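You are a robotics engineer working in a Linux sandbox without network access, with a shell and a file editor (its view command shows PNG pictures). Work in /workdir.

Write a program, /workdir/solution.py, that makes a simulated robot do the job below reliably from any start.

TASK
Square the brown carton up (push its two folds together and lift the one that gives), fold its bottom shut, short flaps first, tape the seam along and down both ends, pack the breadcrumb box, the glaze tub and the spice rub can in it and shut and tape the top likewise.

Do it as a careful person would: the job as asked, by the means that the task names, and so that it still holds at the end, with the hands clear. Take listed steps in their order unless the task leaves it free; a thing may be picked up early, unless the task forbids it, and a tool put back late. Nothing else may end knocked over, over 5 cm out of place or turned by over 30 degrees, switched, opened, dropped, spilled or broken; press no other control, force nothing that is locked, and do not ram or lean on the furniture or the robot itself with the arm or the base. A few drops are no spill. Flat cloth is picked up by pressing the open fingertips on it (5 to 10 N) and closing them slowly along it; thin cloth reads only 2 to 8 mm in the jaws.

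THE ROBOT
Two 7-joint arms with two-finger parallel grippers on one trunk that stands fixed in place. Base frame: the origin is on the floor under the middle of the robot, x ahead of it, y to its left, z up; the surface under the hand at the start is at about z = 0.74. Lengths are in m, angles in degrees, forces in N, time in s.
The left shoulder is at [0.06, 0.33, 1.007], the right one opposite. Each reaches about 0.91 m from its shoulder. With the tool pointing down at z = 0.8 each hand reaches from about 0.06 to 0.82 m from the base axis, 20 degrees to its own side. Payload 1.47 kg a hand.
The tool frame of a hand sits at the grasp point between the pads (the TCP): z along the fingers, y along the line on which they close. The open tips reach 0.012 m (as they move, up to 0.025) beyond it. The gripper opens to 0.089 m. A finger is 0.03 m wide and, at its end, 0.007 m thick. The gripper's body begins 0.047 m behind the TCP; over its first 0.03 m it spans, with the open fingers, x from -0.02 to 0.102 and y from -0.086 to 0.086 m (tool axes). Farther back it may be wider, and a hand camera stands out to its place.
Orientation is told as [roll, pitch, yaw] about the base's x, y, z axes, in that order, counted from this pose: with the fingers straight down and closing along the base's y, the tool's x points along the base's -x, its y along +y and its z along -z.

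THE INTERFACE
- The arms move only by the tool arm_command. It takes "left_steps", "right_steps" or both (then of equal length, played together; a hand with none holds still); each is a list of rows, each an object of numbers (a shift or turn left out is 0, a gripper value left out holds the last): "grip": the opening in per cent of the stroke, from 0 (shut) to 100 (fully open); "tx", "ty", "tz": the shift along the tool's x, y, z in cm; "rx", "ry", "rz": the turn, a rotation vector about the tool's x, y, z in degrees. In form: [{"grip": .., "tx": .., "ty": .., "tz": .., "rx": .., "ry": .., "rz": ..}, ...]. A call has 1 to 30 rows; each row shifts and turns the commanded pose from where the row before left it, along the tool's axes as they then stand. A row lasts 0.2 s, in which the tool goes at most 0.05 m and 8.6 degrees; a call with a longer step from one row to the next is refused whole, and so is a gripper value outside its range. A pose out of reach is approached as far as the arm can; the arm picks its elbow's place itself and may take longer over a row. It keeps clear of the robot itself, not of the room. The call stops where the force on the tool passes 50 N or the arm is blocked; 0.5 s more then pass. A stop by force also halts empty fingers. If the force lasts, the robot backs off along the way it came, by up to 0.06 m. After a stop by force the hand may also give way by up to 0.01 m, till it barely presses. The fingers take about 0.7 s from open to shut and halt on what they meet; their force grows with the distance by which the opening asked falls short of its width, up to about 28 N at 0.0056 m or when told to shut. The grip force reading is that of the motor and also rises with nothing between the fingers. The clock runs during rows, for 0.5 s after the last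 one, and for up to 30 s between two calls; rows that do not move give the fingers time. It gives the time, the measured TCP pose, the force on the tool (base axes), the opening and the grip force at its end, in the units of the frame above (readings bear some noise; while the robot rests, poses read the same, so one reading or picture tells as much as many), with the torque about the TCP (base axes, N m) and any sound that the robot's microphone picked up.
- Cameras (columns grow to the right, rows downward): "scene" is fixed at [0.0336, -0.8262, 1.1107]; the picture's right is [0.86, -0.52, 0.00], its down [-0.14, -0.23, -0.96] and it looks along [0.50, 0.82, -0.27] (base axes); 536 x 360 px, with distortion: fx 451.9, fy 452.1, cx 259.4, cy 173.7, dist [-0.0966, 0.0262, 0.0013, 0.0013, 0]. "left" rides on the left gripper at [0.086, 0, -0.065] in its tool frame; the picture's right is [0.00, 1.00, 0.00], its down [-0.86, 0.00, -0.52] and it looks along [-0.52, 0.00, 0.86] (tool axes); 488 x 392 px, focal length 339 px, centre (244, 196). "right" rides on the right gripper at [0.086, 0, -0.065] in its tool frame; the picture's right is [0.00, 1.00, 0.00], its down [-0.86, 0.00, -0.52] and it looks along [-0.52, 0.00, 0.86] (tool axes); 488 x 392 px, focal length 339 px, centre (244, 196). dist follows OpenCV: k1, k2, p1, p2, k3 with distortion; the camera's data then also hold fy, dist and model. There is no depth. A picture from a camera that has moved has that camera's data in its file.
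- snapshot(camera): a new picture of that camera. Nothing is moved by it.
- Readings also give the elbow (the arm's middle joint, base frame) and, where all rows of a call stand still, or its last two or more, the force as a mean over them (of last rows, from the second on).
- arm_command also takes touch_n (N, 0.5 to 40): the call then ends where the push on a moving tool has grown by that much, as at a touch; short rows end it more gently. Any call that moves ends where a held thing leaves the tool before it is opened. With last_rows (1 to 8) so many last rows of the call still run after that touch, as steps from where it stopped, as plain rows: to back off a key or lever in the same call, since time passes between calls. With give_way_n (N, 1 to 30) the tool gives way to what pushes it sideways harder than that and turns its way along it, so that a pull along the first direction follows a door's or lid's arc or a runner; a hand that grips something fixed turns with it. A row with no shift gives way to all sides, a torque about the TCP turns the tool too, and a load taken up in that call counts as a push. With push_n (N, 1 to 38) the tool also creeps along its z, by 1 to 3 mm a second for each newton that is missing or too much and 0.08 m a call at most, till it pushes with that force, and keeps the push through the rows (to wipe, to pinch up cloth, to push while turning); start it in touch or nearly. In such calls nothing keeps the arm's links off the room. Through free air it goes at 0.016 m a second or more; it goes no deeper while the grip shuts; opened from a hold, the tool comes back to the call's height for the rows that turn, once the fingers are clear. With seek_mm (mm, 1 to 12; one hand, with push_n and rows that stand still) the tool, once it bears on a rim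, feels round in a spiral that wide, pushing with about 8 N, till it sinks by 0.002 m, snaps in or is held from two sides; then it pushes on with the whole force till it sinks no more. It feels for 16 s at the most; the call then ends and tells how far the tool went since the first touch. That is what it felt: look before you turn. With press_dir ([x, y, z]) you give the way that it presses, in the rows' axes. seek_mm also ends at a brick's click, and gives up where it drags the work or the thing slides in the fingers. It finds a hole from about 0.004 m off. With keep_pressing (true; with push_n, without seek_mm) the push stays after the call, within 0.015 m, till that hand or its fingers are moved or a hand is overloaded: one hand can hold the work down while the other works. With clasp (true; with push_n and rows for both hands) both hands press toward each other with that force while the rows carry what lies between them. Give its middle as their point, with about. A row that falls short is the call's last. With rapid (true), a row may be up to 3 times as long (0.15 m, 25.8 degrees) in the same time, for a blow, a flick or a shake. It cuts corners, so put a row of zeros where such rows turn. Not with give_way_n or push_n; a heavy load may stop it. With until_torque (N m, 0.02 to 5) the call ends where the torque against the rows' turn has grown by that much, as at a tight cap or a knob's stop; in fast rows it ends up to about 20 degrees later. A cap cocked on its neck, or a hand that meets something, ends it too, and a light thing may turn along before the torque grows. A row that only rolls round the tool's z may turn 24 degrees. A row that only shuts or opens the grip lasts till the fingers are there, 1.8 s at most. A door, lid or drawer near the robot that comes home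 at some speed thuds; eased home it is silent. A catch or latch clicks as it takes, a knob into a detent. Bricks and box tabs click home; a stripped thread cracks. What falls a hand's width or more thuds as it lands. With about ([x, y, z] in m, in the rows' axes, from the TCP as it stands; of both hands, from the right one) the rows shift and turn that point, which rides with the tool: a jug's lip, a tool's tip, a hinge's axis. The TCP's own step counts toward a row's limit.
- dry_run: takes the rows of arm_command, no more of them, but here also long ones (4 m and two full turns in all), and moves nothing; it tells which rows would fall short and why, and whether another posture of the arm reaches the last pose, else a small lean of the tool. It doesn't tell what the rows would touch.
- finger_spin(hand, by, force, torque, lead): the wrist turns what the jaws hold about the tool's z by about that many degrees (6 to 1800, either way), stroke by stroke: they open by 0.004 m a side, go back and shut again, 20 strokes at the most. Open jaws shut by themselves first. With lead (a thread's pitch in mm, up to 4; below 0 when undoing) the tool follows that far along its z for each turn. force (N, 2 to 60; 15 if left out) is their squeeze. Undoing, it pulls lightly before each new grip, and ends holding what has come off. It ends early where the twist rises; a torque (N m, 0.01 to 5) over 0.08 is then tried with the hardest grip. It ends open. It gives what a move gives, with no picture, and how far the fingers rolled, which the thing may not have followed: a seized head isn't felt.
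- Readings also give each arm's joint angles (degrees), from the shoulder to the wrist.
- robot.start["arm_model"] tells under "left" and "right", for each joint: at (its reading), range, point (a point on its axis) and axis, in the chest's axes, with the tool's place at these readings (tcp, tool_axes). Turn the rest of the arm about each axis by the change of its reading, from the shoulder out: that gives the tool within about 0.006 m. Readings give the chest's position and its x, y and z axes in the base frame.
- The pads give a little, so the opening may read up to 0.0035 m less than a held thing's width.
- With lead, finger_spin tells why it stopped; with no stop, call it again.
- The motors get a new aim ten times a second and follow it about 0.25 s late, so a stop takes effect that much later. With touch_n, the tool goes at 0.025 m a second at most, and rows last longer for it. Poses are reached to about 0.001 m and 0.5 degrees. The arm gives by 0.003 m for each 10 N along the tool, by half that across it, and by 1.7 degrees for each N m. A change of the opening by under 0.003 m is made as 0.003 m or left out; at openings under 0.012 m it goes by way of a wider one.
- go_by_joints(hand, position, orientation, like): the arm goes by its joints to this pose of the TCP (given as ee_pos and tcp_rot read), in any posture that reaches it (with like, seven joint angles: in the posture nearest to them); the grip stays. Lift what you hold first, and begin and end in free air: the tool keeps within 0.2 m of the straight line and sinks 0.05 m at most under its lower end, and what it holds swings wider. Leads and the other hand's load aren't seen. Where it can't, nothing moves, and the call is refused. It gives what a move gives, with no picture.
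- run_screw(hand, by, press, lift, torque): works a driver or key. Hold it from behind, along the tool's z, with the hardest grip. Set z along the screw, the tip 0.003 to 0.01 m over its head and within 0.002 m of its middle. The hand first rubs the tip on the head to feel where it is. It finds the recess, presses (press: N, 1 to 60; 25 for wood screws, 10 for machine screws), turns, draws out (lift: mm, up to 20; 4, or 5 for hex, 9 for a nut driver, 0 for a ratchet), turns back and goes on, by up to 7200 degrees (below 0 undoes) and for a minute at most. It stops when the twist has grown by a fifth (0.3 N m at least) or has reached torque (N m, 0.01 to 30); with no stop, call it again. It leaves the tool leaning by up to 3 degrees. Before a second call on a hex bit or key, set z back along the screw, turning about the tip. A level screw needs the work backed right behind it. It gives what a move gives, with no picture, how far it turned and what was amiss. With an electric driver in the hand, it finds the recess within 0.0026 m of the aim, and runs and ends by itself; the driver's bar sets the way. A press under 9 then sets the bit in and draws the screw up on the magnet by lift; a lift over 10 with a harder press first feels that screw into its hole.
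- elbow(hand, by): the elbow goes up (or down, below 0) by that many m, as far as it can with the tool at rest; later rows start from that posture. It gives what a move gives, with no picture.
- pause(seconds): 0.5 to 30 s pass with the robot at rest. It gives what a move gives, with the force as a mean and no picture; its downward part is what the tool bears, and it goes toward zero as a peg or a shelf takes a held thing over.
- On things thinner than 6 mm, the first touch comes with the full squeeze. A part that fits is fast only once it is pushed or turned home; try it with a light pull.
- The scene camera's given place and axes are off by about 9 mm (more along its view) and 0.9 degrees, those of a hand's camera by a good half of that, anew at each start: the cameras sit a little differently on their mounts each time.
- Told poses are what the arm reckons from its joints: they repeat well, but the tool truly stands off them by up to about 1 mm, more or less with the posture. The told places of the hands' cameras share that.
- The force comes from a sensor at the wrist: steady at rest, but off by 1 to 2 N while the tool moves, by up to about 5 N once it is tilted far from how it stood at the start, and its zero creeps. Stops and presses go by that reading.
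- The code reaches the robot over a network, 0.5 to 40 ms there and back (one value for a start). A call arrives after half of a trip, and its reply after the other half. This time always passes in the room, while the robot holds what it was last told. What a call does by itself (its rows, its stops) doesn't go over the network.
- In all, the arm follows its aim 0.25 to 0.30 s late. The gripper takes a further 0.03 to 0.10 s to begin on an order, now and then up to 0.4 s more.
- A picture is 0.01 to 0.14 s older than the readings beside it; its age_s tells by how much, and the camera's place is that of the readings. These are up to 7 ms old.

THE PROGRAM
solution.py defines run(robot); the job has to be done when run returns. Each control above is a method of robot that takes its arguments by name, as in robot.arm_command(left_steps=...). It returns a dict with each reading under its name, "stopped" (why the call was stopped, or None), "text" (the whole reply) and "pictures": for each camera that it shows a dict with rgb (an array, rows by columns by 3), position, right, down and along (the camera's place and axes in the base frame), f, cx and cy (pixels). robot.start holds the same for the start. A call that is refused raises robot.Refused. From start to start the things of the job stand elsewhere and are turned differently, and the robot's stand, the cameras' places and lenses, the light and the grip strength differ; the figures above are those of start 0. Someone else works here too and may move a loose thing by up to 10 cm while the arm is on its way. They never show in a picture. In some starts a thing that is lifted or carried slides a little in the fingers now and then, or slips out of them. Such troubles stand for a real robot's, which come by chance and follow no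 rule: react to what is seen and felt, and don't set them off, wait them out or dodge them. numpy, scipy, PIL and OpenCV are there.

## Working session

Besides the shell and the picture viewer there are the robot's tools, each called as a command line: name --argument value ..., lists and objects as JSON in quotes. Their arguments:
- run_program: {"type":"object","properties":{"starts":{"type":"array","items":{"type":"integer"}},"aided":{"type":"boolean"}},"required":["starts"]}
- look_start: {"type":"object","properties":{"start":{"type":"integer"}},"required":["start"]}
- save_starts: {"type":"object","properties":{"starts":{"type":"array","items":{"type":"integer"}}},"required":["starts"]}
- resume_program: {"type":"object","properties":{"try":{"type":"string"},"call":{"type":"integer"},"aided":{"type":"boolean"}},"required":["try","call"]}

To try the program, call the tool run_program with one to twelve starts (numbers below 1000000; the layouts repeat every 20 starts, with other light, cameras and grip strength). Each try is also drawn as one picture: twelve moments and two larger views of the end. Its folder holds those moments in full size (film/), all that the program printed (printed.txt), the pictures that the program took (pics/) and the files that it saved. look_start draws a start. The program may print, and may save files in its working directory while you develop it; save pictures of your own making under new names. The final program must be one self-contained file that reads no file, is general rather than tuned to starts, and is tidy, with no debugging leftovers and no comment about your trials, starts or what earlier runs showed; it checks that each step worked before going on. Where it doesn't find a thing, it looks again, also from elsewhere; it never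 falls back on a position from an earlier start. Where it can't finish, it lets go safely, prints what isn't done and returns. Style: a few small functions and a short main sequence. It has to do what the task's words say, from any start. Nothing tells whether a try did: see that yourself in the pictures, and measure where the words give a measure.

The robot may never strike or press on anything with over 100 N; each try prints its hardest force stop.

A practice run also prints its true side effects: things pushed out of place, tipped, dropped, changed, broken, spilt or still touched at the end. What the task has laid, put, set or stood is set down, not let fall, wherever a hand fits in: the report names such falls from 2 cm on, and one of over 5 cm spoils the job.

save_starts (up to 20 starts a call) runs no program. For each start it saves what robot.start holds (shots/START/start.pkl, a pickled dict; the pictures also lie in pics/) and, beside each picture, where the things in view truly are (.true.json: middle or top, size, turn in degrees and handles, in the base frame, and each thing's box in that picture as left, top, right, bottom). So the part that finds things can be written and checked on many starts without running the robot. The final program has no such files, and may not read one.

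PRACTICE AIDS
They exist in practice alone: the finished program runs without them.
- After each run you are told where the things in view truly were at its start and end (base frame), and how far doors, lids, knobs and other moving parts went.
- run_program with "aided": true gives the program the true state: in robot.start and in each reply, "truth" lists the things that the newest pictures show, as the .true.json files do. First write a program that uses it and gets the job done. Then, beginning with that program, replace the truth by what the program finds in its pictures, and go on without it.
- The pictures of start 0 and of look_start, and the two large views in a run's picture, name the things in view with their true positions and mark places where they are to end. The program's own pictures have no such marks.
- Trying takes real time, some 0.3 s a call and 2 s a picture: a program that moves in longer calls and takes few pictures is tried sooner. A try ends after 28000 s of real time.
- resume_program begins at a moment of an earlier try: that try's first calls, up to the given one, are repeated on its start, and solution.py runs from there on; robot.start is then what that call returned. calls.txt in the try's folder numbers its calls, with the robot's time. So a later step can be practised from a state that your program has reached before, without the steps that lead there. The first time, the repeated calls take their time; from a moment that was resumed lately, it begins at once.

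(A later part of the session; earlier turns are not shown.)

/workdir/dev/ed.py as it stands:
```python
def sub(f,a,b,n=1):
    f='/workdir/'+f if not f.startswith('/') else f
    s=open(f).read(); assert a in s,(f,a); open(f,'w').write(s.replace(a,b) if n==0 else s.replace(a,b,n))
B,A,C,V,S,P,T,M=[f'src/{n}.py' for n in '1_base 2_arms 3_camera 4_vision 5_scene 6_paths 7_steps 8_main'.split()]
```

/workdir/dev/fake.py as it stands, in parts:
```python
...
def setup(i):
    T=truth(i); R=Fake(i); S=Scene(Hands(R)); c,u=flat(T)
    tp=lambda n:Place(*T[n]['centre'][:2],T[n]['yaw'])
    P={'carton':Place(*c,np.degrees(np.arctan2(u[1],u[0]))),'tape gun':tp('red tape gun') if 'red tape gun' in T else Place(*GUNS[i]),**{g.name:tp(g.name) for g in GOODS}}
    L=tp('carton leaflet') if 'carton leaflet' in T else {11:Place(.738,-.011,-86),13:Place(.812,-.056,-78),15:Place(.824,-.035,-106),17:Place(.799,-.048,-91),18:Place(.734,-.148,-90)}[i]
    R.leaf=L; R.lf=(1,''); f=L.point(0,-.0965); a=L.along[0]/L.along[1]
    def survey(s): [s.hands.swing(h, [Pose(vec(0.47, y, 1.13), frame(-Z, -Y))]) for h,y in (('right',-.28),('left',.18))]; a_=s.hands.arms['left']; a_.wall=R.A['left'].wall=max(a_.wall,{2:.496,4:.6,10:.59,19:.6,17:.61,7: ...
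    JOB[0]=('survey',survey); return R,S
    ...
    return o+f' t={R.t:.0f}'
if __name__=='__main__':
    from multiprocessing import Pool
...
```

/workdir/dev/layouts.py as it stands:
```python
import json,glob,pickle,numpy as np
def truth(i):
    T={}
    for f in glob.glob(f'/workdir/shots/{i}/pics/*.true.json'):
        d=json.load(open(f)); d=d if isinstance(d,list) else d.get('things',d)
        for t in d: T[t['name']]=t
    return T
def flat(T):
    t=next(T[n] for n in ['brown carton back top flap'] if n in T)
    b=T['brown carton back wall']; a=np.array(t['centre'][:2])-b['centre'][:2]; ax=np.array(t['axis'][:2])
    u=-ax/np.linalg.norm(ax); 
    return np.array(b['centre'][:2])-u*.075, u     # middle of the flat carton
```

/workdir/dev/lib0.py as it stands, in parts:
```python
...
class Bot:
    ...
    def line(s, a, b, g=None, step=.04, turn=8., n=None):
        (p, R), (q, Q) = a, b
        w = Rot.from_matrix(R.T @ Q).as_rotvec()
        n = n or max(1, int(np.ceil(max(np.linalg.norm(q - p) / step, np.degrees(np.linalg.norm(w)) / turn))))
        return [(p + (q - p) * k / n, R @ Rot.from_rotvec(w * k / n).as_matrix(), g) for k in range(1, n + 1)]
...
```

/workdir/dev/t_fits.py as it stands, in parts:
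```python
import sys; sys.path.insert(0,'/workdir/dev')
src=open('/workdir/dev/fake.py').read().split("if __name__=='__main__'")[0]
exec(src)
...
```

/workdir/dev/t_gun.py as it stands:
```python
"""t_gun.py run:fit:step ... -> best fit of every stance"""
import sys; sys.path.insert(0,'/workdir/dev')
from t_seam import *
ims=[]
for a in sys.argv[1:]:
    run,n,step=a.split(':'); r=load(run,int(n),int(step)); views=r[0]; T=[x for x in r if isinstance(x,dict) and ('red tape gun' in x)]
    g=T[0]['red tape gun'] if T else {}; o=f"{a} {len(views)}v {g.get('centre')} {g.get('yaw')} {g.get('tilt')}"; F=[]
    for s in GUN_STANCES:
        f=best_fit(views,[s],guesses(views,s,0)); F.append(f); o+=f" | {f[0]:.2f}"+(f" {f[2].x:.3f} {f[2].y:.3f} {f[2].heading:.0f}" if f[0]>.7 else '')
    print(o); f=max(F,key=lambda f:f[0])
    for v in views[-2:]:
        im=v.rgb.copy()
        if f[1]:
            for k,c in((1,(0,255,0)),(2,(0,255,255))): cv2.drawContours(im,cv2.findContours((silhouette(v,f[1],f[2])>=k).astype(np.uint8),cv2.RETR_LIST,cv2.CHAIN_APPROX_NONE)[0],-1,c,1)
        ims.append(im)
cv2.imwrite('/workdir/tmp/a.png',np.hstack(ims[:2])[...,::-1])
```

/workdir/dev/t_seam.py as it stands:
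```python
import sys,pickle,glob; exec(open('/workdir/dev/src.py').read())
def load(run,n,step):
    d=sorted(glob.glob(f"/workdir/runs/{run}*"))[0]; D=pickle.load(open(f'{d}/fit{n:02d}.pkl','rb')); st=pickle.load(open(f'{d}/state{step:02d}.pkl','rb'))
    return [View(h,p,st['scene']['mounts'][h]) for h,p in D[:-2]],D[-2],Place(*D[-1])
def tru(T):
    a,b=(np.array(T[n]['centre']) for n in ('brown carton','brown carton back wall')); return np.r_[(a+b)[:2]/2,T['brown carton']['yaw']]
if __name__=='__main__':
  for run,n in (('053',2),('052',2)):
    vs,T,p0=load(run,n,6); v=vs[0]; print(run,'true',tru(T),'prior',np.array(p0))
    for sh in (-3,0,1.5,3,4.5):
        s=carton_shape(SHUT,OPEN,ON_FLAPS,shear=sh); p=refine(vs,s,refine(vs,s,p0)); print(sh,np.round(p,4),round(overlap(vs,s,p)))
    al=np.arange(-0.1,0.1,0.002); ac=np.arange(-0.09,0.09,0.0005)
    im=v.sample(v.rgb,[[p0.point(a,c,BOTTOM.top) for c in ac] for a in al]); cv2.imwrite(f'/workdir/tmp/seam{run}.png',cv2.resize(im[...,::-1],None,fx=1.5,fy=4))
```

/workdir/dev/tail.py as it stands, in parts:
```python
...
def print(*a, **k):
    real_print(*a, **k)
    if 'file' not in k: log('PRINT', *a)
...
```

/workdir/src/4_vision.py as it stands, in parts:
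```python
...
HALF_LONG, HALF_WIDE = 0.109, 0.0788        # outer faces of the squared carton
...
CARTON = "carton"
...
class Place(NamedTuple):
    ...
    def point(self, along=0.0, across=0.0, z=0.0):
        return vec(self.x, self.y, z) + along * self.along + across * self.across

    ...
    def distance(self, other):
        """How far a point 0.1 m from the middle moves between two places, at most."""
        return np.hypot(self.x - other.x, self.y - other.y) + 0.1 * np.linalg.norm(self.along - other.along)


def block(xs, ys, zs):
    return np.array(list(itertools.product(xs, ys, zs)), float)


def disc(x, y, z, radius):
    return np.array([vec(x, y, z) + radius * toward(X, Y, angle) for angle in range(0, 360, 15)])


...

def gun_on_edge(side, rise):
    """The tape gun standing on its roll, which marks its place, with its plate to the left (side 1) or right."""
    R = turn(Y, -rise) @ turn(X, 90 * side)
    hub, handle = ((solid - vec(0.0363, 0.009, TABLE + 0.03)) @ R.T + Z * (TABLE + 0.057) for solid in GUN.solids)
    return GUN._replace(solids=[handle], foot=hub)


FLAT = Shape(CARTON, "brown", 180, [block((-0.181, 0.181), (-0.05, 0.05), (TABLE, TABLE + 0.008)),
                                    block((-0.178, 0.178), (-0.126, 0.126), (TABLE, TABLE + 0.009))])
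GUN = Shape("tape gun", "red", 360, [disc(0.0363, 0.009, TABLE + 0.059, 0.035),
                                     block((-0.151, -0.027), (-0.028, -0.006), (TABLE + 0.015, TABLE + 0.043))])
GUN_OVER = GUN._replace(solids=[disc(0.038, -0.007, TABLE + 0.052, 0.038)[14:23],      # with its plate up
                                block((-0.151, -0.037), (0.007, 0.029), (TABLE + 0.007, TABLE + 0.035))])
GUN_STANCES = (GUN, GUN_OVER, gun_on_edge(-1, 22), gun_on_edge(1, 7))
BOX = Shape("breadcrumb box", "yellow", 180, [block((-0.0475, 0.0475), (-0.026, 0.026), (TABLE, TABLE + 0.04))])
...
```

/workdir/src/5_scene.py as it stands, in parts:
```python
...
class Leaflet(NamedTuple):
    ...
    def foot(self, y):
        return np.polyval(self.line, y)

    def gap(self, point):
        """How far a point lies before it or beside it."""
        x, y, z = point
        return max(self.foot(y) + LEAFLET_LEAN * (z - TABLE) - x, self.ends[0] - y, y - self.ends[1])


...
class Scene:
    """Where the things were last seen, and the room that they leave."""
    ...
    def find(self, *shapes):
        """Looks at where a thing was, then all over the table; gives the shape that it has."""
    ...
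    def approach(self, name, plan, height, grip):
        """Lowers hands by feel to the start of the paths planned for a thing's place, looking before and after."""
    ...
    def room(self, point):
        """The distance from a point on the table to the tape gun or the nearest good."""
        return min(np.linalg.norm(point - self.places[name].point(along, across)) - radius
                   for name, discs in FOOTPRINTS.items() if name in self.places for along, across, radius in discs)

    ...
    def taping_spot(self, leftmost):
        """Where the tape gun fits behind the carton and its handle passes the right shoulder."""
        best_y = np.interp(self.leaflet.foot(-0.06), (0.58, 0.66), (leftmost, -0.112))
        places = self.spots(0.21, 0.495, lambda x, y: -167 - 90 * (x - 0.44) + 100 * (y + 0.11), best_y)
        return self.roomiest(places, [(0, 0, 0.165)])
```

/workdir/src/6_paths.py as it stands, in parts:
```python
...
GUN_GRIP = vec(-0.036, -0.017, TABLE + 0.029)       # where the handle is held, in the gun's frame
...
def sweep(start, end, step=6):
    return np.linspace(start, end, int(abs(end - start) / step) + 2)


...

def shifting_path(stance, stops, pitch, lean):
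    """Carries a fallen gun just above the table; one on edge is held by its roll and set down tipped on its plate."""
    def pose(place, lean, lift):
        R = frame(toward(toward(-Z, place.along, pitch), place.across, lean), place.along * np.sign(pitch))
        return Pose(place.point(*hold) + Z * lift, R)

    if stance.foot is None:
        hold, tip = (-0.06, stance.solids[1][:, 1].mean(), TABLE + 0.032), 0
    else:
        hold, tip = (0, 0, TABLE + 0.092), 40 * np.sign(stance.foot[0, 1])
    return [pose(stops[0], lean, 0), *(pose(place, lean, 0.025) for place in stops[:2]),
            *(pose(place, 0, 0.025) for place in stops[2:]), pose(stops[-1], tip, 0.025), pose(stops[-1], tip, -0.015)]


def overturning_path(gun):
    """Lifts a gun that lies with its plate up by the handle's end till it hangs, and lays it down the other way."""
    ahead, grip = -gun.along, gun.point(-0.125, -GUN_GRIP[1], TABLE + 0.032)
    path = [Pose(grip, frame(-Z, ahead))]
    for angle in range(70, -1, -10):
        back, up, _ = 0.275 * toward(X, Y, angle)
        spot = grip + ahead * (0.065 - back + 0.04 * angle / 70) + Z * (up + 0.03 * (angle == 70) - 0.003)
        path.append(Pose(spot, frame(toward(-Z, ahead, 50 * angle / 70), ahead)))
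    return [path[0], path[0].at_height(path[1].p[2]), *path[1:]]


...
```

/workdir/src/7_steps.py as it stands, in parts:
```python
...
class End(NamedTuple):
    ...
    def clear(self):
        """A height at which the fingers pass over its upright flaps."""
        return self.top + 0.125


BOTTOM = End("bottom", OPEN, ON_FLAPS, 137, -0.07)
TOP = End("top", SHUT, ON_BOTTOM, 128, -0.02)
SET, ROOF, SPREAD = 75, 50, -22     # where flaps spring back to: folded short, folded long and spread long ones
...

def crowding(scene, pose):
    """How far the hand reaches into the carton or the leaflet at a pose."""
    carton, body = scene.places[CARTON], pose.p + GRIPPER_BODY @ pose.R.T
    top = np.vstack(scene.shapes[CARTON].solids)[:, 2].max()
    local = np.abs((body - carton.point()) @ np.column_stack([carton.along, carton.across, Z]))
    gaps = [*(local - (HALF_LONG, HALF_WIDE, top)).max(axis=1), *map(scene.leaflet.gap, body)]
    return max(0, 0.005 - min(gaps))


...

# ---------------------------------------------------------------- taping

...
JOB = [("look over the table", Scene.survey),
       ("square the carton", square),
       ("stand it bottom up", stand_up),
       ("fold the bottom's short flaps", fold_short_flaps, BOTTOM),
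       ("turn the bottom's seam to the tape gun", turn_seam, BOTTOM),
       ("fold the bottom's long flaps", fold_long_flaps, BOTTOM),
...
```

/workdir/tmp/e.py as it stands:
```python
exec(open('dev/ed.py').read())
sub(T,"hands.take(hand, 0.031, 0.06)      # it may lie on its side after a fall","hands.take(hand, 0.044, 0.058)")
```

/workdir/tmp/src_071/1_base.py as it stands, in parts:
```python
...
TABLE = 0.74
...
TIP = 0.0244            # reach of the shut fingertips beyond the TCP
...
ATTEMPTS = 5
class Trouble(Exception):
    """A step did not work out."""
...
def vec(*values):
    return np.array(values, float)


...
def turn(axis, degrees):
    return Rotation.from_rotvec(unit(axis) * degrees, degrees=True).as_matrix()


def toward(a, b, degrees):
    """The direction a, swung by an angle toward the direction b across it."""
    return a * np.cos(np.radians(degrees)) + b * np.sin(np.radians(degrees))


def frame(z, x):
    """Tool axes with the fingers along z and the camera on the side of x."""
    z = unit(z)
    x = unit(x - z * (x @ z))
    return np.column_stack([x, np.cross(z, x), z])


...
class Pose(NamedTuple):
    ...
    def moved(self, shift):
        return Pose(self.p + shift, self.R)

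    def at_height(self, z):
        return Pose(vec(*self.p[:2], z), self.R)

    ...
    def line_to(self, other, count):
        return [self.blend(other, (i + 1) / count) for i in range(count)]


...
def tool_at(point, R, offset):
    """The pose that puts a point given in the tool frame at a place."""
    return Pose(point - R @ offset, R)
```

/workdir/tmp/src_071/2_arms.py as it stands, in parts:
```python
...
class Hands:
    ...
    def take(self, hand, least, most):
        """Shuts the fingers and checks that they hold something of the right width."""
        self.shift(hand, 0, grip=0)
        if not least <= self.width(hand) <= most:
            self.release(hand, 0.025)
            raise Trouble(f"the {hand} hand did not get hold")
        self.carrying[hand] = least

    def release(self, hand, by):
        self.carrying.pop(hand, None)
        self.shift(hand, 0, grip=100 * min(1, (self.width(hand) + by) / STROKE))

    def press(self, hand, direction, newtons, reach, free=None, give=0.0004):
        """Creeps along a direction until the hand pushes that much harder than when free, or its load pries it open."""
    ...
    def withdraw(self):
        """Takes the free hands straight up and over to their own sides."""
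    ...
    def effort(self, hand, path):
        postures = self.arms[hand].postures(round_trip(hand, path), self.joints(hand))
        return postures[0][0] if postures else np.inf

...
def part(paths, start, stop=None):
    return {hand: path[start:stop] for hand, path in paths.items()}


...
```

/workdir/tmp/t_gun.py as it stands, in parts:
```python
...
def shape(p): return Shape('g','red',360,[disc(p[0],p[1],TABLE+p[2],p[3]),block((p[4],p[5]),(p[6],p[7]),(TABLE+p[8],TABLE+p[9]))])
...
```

View /workdir/tmp/a.png

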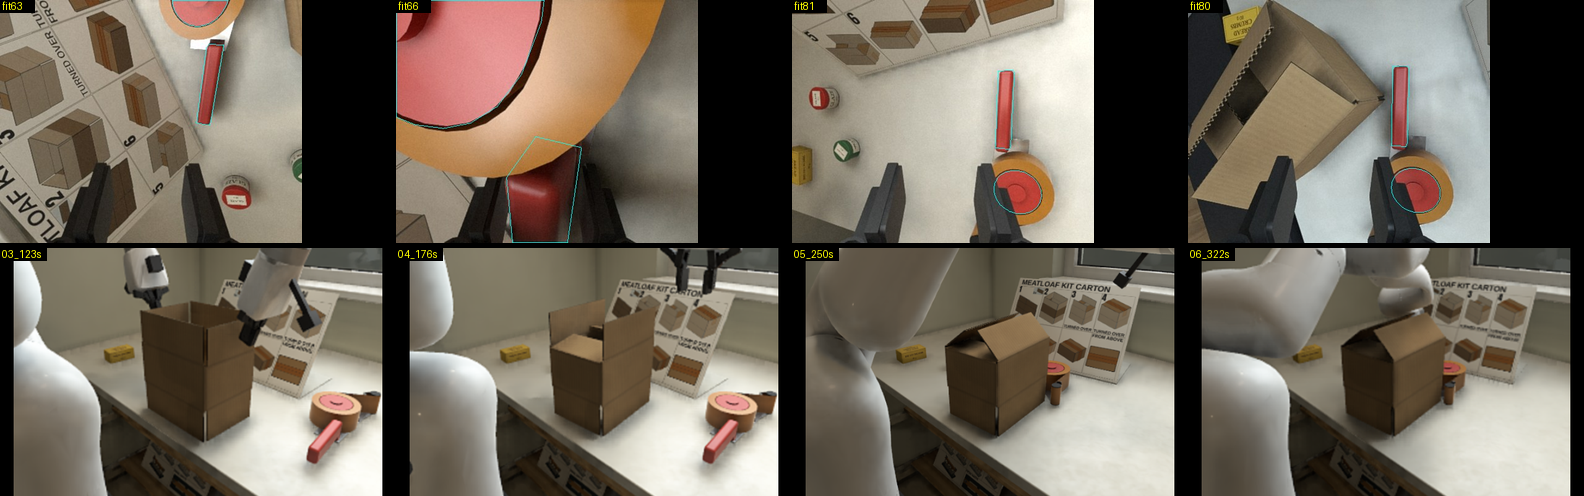

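```bash
cd /workdir
python3 - <<'E'
exec(open('dev/ed.py').read())
s=open(V).read(); a=s.index('def gun_on_edge'); b=s.index('FLAT = Shape')
s=s[:a]+'''def gun_on_edge(side, rise, height):
    """The tape gun on edge: its roll at a height over its place, its plate to the left (side 1) or right."""
    R = turn(Y, -rise) @ turn(X, 90 * side)
    hub, handle = ((solid - vec(0.0363, 0.009, TABLE + 0.03)) @ R.T + Z * (TABLE + height) for solid in GUN.solids)
    return GUN._replace(solids=[handle], foot=hub)


'''+s[b:]
s=s.replace("gun_on_edge(-1, 22), gun_on_edge(1, 7))","gun_on_edge(-1, 22, 0.057), gun_on_edge(1, 7, 0.059), gun_on_edge(1, -8, 0.089))")
open(V,'w').write(s)
s=open(P).read(); a=s.index('def shifting_path'); b=s.index('def overturning_path')
s=s[:a]+'''def shifting_path(stance, stops, camera):
    """Carries a flat gun by its handle just above the table, with the camera toward its nose (1) or away (-1)."""
    poses = [Pose(place.point(-0.05, stance.solids[1][:, 1].mean(), GUN_GRIP[2]), frame(-Z, camera * place.along))
             for place in stops]
    return [poses[0], *(pose.moved(Z * 0.025) for pose in poses), poses[-1].moved(-Z * 0.005)]


'''+s[b:]
open(P,'w').write(s)
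s=open(T).read(); a=s.index('def crowding'); b=s.index('# ---------------------------------------------------------------- taping')
s=s[:a]+'''SHUT_HAND = np.vstack([block((-0.022, 0.022), (-0.053, 0.053), [-0.05]), block([0.11], (-0.04, 0.04), [-0.07]),
                       disc(0, 0, -0.14, 0.05), disc(0, 0, -0.24, 0.05)])


def crowding(scene, path):
    """How near the hand comes to the carton or the leaflet on the first leg of a path; 0 where it has room."""
    carton, top = scene.places[CARTON], np.vstack(scene.shapes[CARTON].solids)[:, 2].max()
    body = np.vstack([pose.p + SHUT_HAND @ pose.R.T for pose in [path[0], *path[0].line_to(path[1], 6)]])
    local = np.abs((body - carton.point()) @ np.column_stack([carton.along, carton.across, Z]))
    return max(0, 0.015 - min(*(local - (HALF_LONG, HALF_WIDE, top)).max(axis=1), *map(scene.leaflet.gap, body)))


def easiest(scene, paths, choices):
    """The choice whose path for the right hand strains the arm least and leaves it most room."""
    gun, least, best = scene.places[GUN.name], np.inf, None
    for cost, choice in sorted((600 * crowding(scene, paths(gun, *choice)), choice) for choice in choices):
        if cost + 1 < least:
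            least, best = min((least, best or ()), (cost + scene.hands.effort("right", paths(gun, *choice)), choice))
    if not best:
        raise Trouble("the tape gun lies out of reach")
    return lambda gun: {"right": paths(gun, *best)}


def drag_gun(scene, shifts):
    """Sets the shut fingertips on the tape roll and slides the gun, which also tips one that stands on edge."""
    def paths(gun, heading, lean):
        top = gun.point(0.036, 0, TABLE + 0.06) if hub is None else gun.point(z=hub[:, 2].mean() + 0.057)
        R = frame(toward(-Z, toward(X, Y, heading), lean), toward(X, Y, heading))
        return [tool_at(top + Z * 0.02 + shift, R, vec(0, 0, TIP)) for shift in (0, *shifts)]

    hands, hub = scene.hands, scene.shapes[GUN.name].foot
    plan = easiest(scene, paths, itertools.product(range(0, 360, 45), (0, 30)))
    path = plan(scene.approach(GUN.name, plan, BOTTOM.clear, grip=0))["right"]
    hands.press("right", -Z, 12, 0.04)
    hands.move({"right": [pose.at_height(hands.aim["right"].p[2]) for pose in path[1:]]}, step=0.012)
    scene.places[GUN.name] = Place(*np.add(scene.places[GUN.name], shifts[-1]))


def move_gun(scene, plan, goal):
    hands = scene.hands
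    path = plan(scene.approach(GUN.name, plan, BOTTOM.clear, grip=55))
    hands.take("right", 0.017, 0.032)
    hands.move(part(path, 1, -1), step=0.02)
    hands.move(part(path, -1), touch_n=10)
    hands.release("right", 0.023)
    scene.places[GUN.name] = goal


def shift_gun(scene, free, goal):
    """Takes a flat gun to a goal, turning it at a free spot on the way."""
    def paths(gun, camera, unwind):
        headings = sweep(gun.heading, gun.heading + (goal.heading - gun.heading) % 360 - unwind, 60)
        stops = [gun, *(free._replace(heading=heading) for heading in headings), goal]
        return shifting_path(scene.shapes[GUN.name], stops, camera)

    move_gun(scene, easiest(scene, paths, itertools.product((1, -1), (0, 360))), goal)


def put_gun_back(scene):
    """Finds the tape gun if it was lost, draws it to a free spot, turns its hub up and takes it to its place."""
    home = scene.gun_home
    if home is None:
        return
    scene.find(scene.shapes[CARTON])
    free = Place(min(scene.leaflet.foot(-0.2) - 0.21, 0.5), -0.43, home.heading)
    reverse = free._replace(x=free.x - 0.03, heading=180)
    for _ in range(ATTEMPTS + 1):
        stance, gun = scene.find(*GUN_STANCES), scene.places[GUN.name]
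        way = free.point() - gun.point()
        if stance is GUN and gun.distance(home) < 0.03:
            scene.gun_home = None
            return
        if way[1] < -0.09 or abs(way[0]) > 0.16:
            drag_gun(scene, [vec(scene.leaflet.line[0], 1, 0) * min(way[1], 0), way])
        elif stance.foot is not None:
            drag_gun(scene, [gun.across * -0.1 * np.sign(stance.foot[0, 1])])
        elif stance is GUN_OVER and gun.distance(reverse) < 0.05:
            move_gun(scene, lambda gun: {"right": overturning_path(gun)}, free)
        else:
            shift_gun(scene, free, home if stance is GUN else reverse)
    raise Trouble("the tape gun does not lie as it did")


'''+s[b:]
open(T,'w').write(s)
E
N=$(awk '/^DROP 0 fell/{p=1} p' runs/073_start11/log.txt | grep "FIT#.*tape gun" | head -12 | sed 's/.*FIT#\([0-9]*\).*(\([0-9]\) views.*/\1:\2/' | tr '\n' ' '); echo $N
python3 dev/t_gun.py 073_start11:$(echo $N | cut -d: -f1):6
cat > dev/t_fetch.py <<'E'
"""planner feasibility for random landing places"""
import sys; sys.argv=sys.argv[:1]; __name__='x'; exec(open('/workdir/dev/fake.py').read())
real_easiest=easiest; OUT=[]
def easiest(S,paths,ch):
    plan=real_easiest(S,paths,ch); p=plan(S.places[GUN.name])['right']; OUT.append(f'e{S.hands.effort("right",p):.0f}c{crowding(S,p)*1000:.0f}'); return plan
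class Done(Exception): pass
def one(i):
    rng=np.random.default_rng(i); R,S=setup(i); JOB[0][1](S); out=[]
    home=S.places[GUN.name]; end=(BOTTOM,TOP)[i%2]; c=S.places[CARTON]=S.taping_spot(end.leftmost); S.shapes[CARTON]=end.shape(SET,ROOF); S.hands.withdraw()
    Scene.find=lambda s,*sh: s.shapes[sh[0].name]
    while len(out)<6:
        k=rng.integers(3); g=Place(rng.uniform(.2,.78),rng.uniform(-.5,0),rng.uniform(-180,180)); st=GUN_STANCES[k]
        if len(out)<2: k=0; st=GUN; g=Place(*c.point(-.175,-.04*len(out))[:2],-100)
        pts=[g.point(u,0,TABLE+.02) for u in ((-.15,-.07,0,.07,.14) if k<2 else (-.18,-.1,0,.06))]
        if len(out)>1 and any(S.leaflet.gap(p)<.02 or abs((p-c.point())@c.along)<.15 and abs((p-c.point())@c.across)<.12 for p in pts): continue
        S.shapes[GUN.name],S.places[GUN.name]=st,g; S.gun_home=home; OUT.clear()
        def drag(S,sh,real=real_drag):
            real(S,sh)
            if len(sh)==1: S.shapes[GUN.name]=GUN
        def move(S,plan,goal,real=real_move):
            real(S,plan,goal)
            if goal.heading!=180: S.shapes[GUN.name]=GUN
        globals().update(drag_gun=drag,move_gun=move)
        try: put_gun_back(S)
        except Trouble as e: OUT.append('FAIL '+str(e)[:30])
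        out.append(f'{k}({g.x:.2f},{g.y:.2f},{g.heading:.0f})'+','.join(OUT))
    return f'{i} '+' | '.join(out)
real_drag,real_move=drag_gun,move_gun
from multiprocessing import get_context
import __main__; __main__.one=one; one.__module__='__main__'
for r in get_context('fork').Pool(2).imap(one,[0,1,3,7,10,17]): print(r,flush=True)
E
time python3 dev/t_fetch.py
```

```text
48:2 49:2 50:2 51:2 52:2 53:2 54:2 55:2 56:2 57:2 58:2 59:2
073_start11:48:6 2v None None None | 0.68 | 0.42 | 0.83 0.726 -0.191 -104 | 0.80 0.771 -0.197 -89 | 0.91 0.765 -0.238 -74
0 0(0.56,-0.03,-100)e0c5,e1c0 | 0(0.55,0.01,-100)e0c19,e1c0 | 2(0.37,-0.29,-170)e0c0,e0c0,e0c0,e0c0 | 2(0.40,-0.30,140)e0c0,e0c0,e0c0 | 1(0.43,-0.40,-147)e1c0,e1c0 | 1(0.49,-0.29,43)e0c0,e1c0,e1c0
1 0(0.61,-0.07,-100)e0c0,e0c0 | 0(0.60,-0.03,-100)e0c0,e0c0 | 0(0.52,-0.49,91)e0c0 | 0(0.46,-0.43,-35)e0c0 | 0(0.62,-0.23,-80)e0c0,e0c0 | 2(0.22,-0.24,-15)e0c0,e0c0,e0c0
3 0(0.66,-0.09,-100)e0c0,e0c0 | 0(0.66,-0.05,-100)e0c0,e0c0 | 0(0.63,-0.44,-39)e0c0 | 0(0.37,-0.34,141)e1c0 | 0(0.68,-0.29,93)e0c0,e0c0 | 2(0.71,-0.45,126)e0c0,FAIL the right arm has no posture f
7 0(0.53,0.05,-100)e9c0,FAIL the right arm has no posture f | 0(0.52,0.09,-100)e9c0,FAIL the right arm has no posture f | 2(0.36,-0.37,-20)e0c0,e2c0 | 2(0.56,-0.48,-167)e0c0,e0c0,e1c0,e1c0 | 0(0.50,-0.27,150)e0c0,e1c0 | 1(0.21,-0.40,69)e1c0,e1c0,e1c0
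10 0(0.54,-0.01,-100)e0c9,e1c0 | 0(0.52,0.03,-100)e0c19,e1c0 | 2(0.74,-0.43,88)e1c0,FAIL the right arm has no posture f | 2(0.39,-0.36,38)e0c0,e1c0 | 1(0.28,-0.38,-42)e11c0,e1c0 | 0(0.29,-0.27,-22)e1c0,e1c0
17 0(0.66,-0.09,-100)e0c0,e0c0 | 0(0.66,-0.05,-100)e0c0,e0c0 | 1(0.63,-0.49,-89)e0c0,e0c0 | 1(0.55,-0.46,179)e0c0,e0c0 | 2(0.22,-0.22,39)e1c0,e0c0,e0c0 | 2(0.20,-0.41,-121)e1c0,e0c0,e1c0
real	1m26.438s
user	2m31.970s
sys	0m0.132s
```

```bash
cd /workdir; ls; ls src dev; wc -l src/*.py
```

```text
dev
pics
runs
shots
solution.py
src
start0
tmp
dev:
cal_test.py
cam.py
col_test.py
crop.py
e1.py
e10.py
e11.py
e12.py
e13.py
e14.py
e15.py
e16.py
e17.py
e18.py
e2.py
e3.py
e4.py
e5.py
e6.py
e7.py
e8.py
e9.py
ed.py
fake.py
fit_test.py
fold.py
go.py
gun.py
insp.py
kin.py
last.sh
layouts.py
lg.sh
lib0.py
mk.sh
plan0.py
rl.py
s.sh
scan1.py
scan2.py
scan3.py
scan4.py
scan5.py
scan6.py
scan7.py
scan8.py
scanlib.py
sheet.py
src.py
sum.sh
t_cmp.py
t_col.py
t_fetch.py
t_fits.py
t_gun.py
t_like.py
t_mask.py
t_post.py
t_seam.py
t_set.py
t_survey.py
t_table.py
t_var.py
t_wrist.py
tail.py
tl.py
x1.py
x2.py
x3.py
x4.py

src:
1_base.py
2_arms.py
3_camera.py
4_vision.py
5_scene.py
6_paths.py
7_steps.py
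8_main.py
   90 src/1_base.py
  298 src/2_arms.py
  102 src/3_camera.py
  208 src/4_vision.py
  189 src/5_scene.py
  217 src/6_paths.py
  532 src/7_steps.py
   22 src/8_main.py
 1658 total
```

```bash
cd /workdir; cat dev/ed.py; cat dev/mk.sh; cat dev/go.py; cat dev/t_fetch.py
```

```text
def sub(f,a,b,n=1):
    f='/workdir/'+f if not f.startswith('/') else f
    s=open(f).read(); assert a in s,(f,a); open(f,'w').write(s.replace(a,b) if n==0 else s.replace(a,b,n))
B,A,C,V,S,P,T,M=[f'src/{n}.py' for n in '1_base 2_arms 3_camera 4_vision 5_scene 6_paths 7_steps 8_main'.split()]
#!/bin/bash
cd /workdir; cat "$@" > solution.py; python3 -c "import ast;ast.parse(open('solution.py').read())"
"""go.py [last=N] [snap=1,2] [rows=N] [halt=0] [from=RUN:STEP] -> solution.py with the dev tail"""
import sys,glob,pickle,base64,ast
a=dict(x.split('=') for x in sys.argv[1:]); first,state,n0=0,'',0
if 'from' in a:
    run,first=a['from'].split(':'); first=int(first); d=glob.glob(f'/workdir/runs/{run}*')[0]
    raw=open(f'{d}/state{first:02d}.pkl','rb').read(); n0=pickle.loads(raw)['n']; state=base64.b64encode(raw).decode(); print('resume',d.split('/')[-1],'call',n0)
s=''.join(open(f).read() for f in sorted(glob.glob('/workdir/src/*.py')))
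if 'exp' in a: s+=open('/workdir/dev/'+a['exp']+'.py').read()+f"\nJOB[{a.get('at',first)}]=('experiment',experiment)\n"; a['last']=a.get('at',first)  # at=N
s+=f"\nN0={n0}; FIRST={first}; LAST={a.get('last',99)}; SNAP=[{a.get('snap','')}]; SNAP_ROWS={a.get('rows',1)}; CHUNK={a.get('chunk',99)}; HALT={a.get('halt',1)}; END_SNAP={a.get('end',1)}; REFUSED_COUNTS=0; EYE={a.get('eye',0)}; SHOWS={a.get('shows',1)}; STATE='{state}'\n"+open('/workdir/dev/tail.py').read()
ast.parse(s); open('/workdir/solution.py','w').write(s)
"""planner feasibility for random landing places"""
import sys; sys.argv=sys.argv[:1]; __name__='x'; exec(open('/workdir/dev/fake.py').read())
real_easiest=easiest; OUT=[]
def easiest(S,paths,ch):
    plan=real_easiest(S,paths,ch); p=plan(S.places[GUN.name])['right']; OUT.append(f'e{S.hands.effort("right",p):.0f}c{crowding(S,p)*1000:.0f}'); return plan
class Done(Exception): pass
def one(i):
    rng=np.random.default_rng(i); R,S=setup(i); JOB[0][1](S); out=[]
    home=S.places[GUN.name]; end=(BOTTOM,TOP)[i%2]; c=S.places[CARTON]=S.taping_spot(end.leftmost); S.shapes[CARTON]=end.shape(SET,ROOF); S.hands.withdraw()
    Scene.find=lambda s,*sh: s.shapes[sh[0].name]
    while len(out)<6:
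        k=rng.integers(3); g=Place(rng.uniform(.2,.78),rng.uniform(-.5,0),rng.uniform(-180,180)); st=GUN_STANCES[k]
        if len(out)<2: k=0; st=GUN; g=Place(*c.point(-.175,-.04*len(out))[:2],-100)
        pts=[g.point(u,0,TABLE+.02) for u in ((-.15,-.07,0,.07,.14) if k<2 else (-.18,-.1,0,.06))]
        if len(out)>1 and any(S.leaflet.gap(p)<.02 or abs((p-c.point())@c.along)<.15 and abs((p-c.point())@c.across)<.12 for p in pts): continue
        S.shapes[GUN.name],S.places[GUN.name]=st,g; S.gun_home=home; OUT.clear()
        def drag(S,sh,real=real_drag):
            real(S,sh)
            if len(sh)==1: S.shapes[GUN.name]=GUN
        def move(S,plan,goal,real=real_move):
            real(S,plan,goal)
            if goal.heading!=180: S.shapes[GUN.name]=GUN
        globals().update(drag_gun=drag,move_gun=move)
        try: put_gun_back(S)
        except Trouble as e: OUT.append('FAIL '+str(e)[:30])
        out.append(f'{k}({g.x:.2f},{g.y:.2f},{g.heading:.0f})'+','.join(OUT))
    return f'{i} '+' | '.join(out)
real_drag,real_move=drag_gun,move_gun
from multiprocessing import get_context
import __main__; __main__.one=one; one.__module__='__main__'
for r in get_context('fork').Pool(2).imap(one,[0,1,3,7,10,17]): print(r,flush=True)
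```

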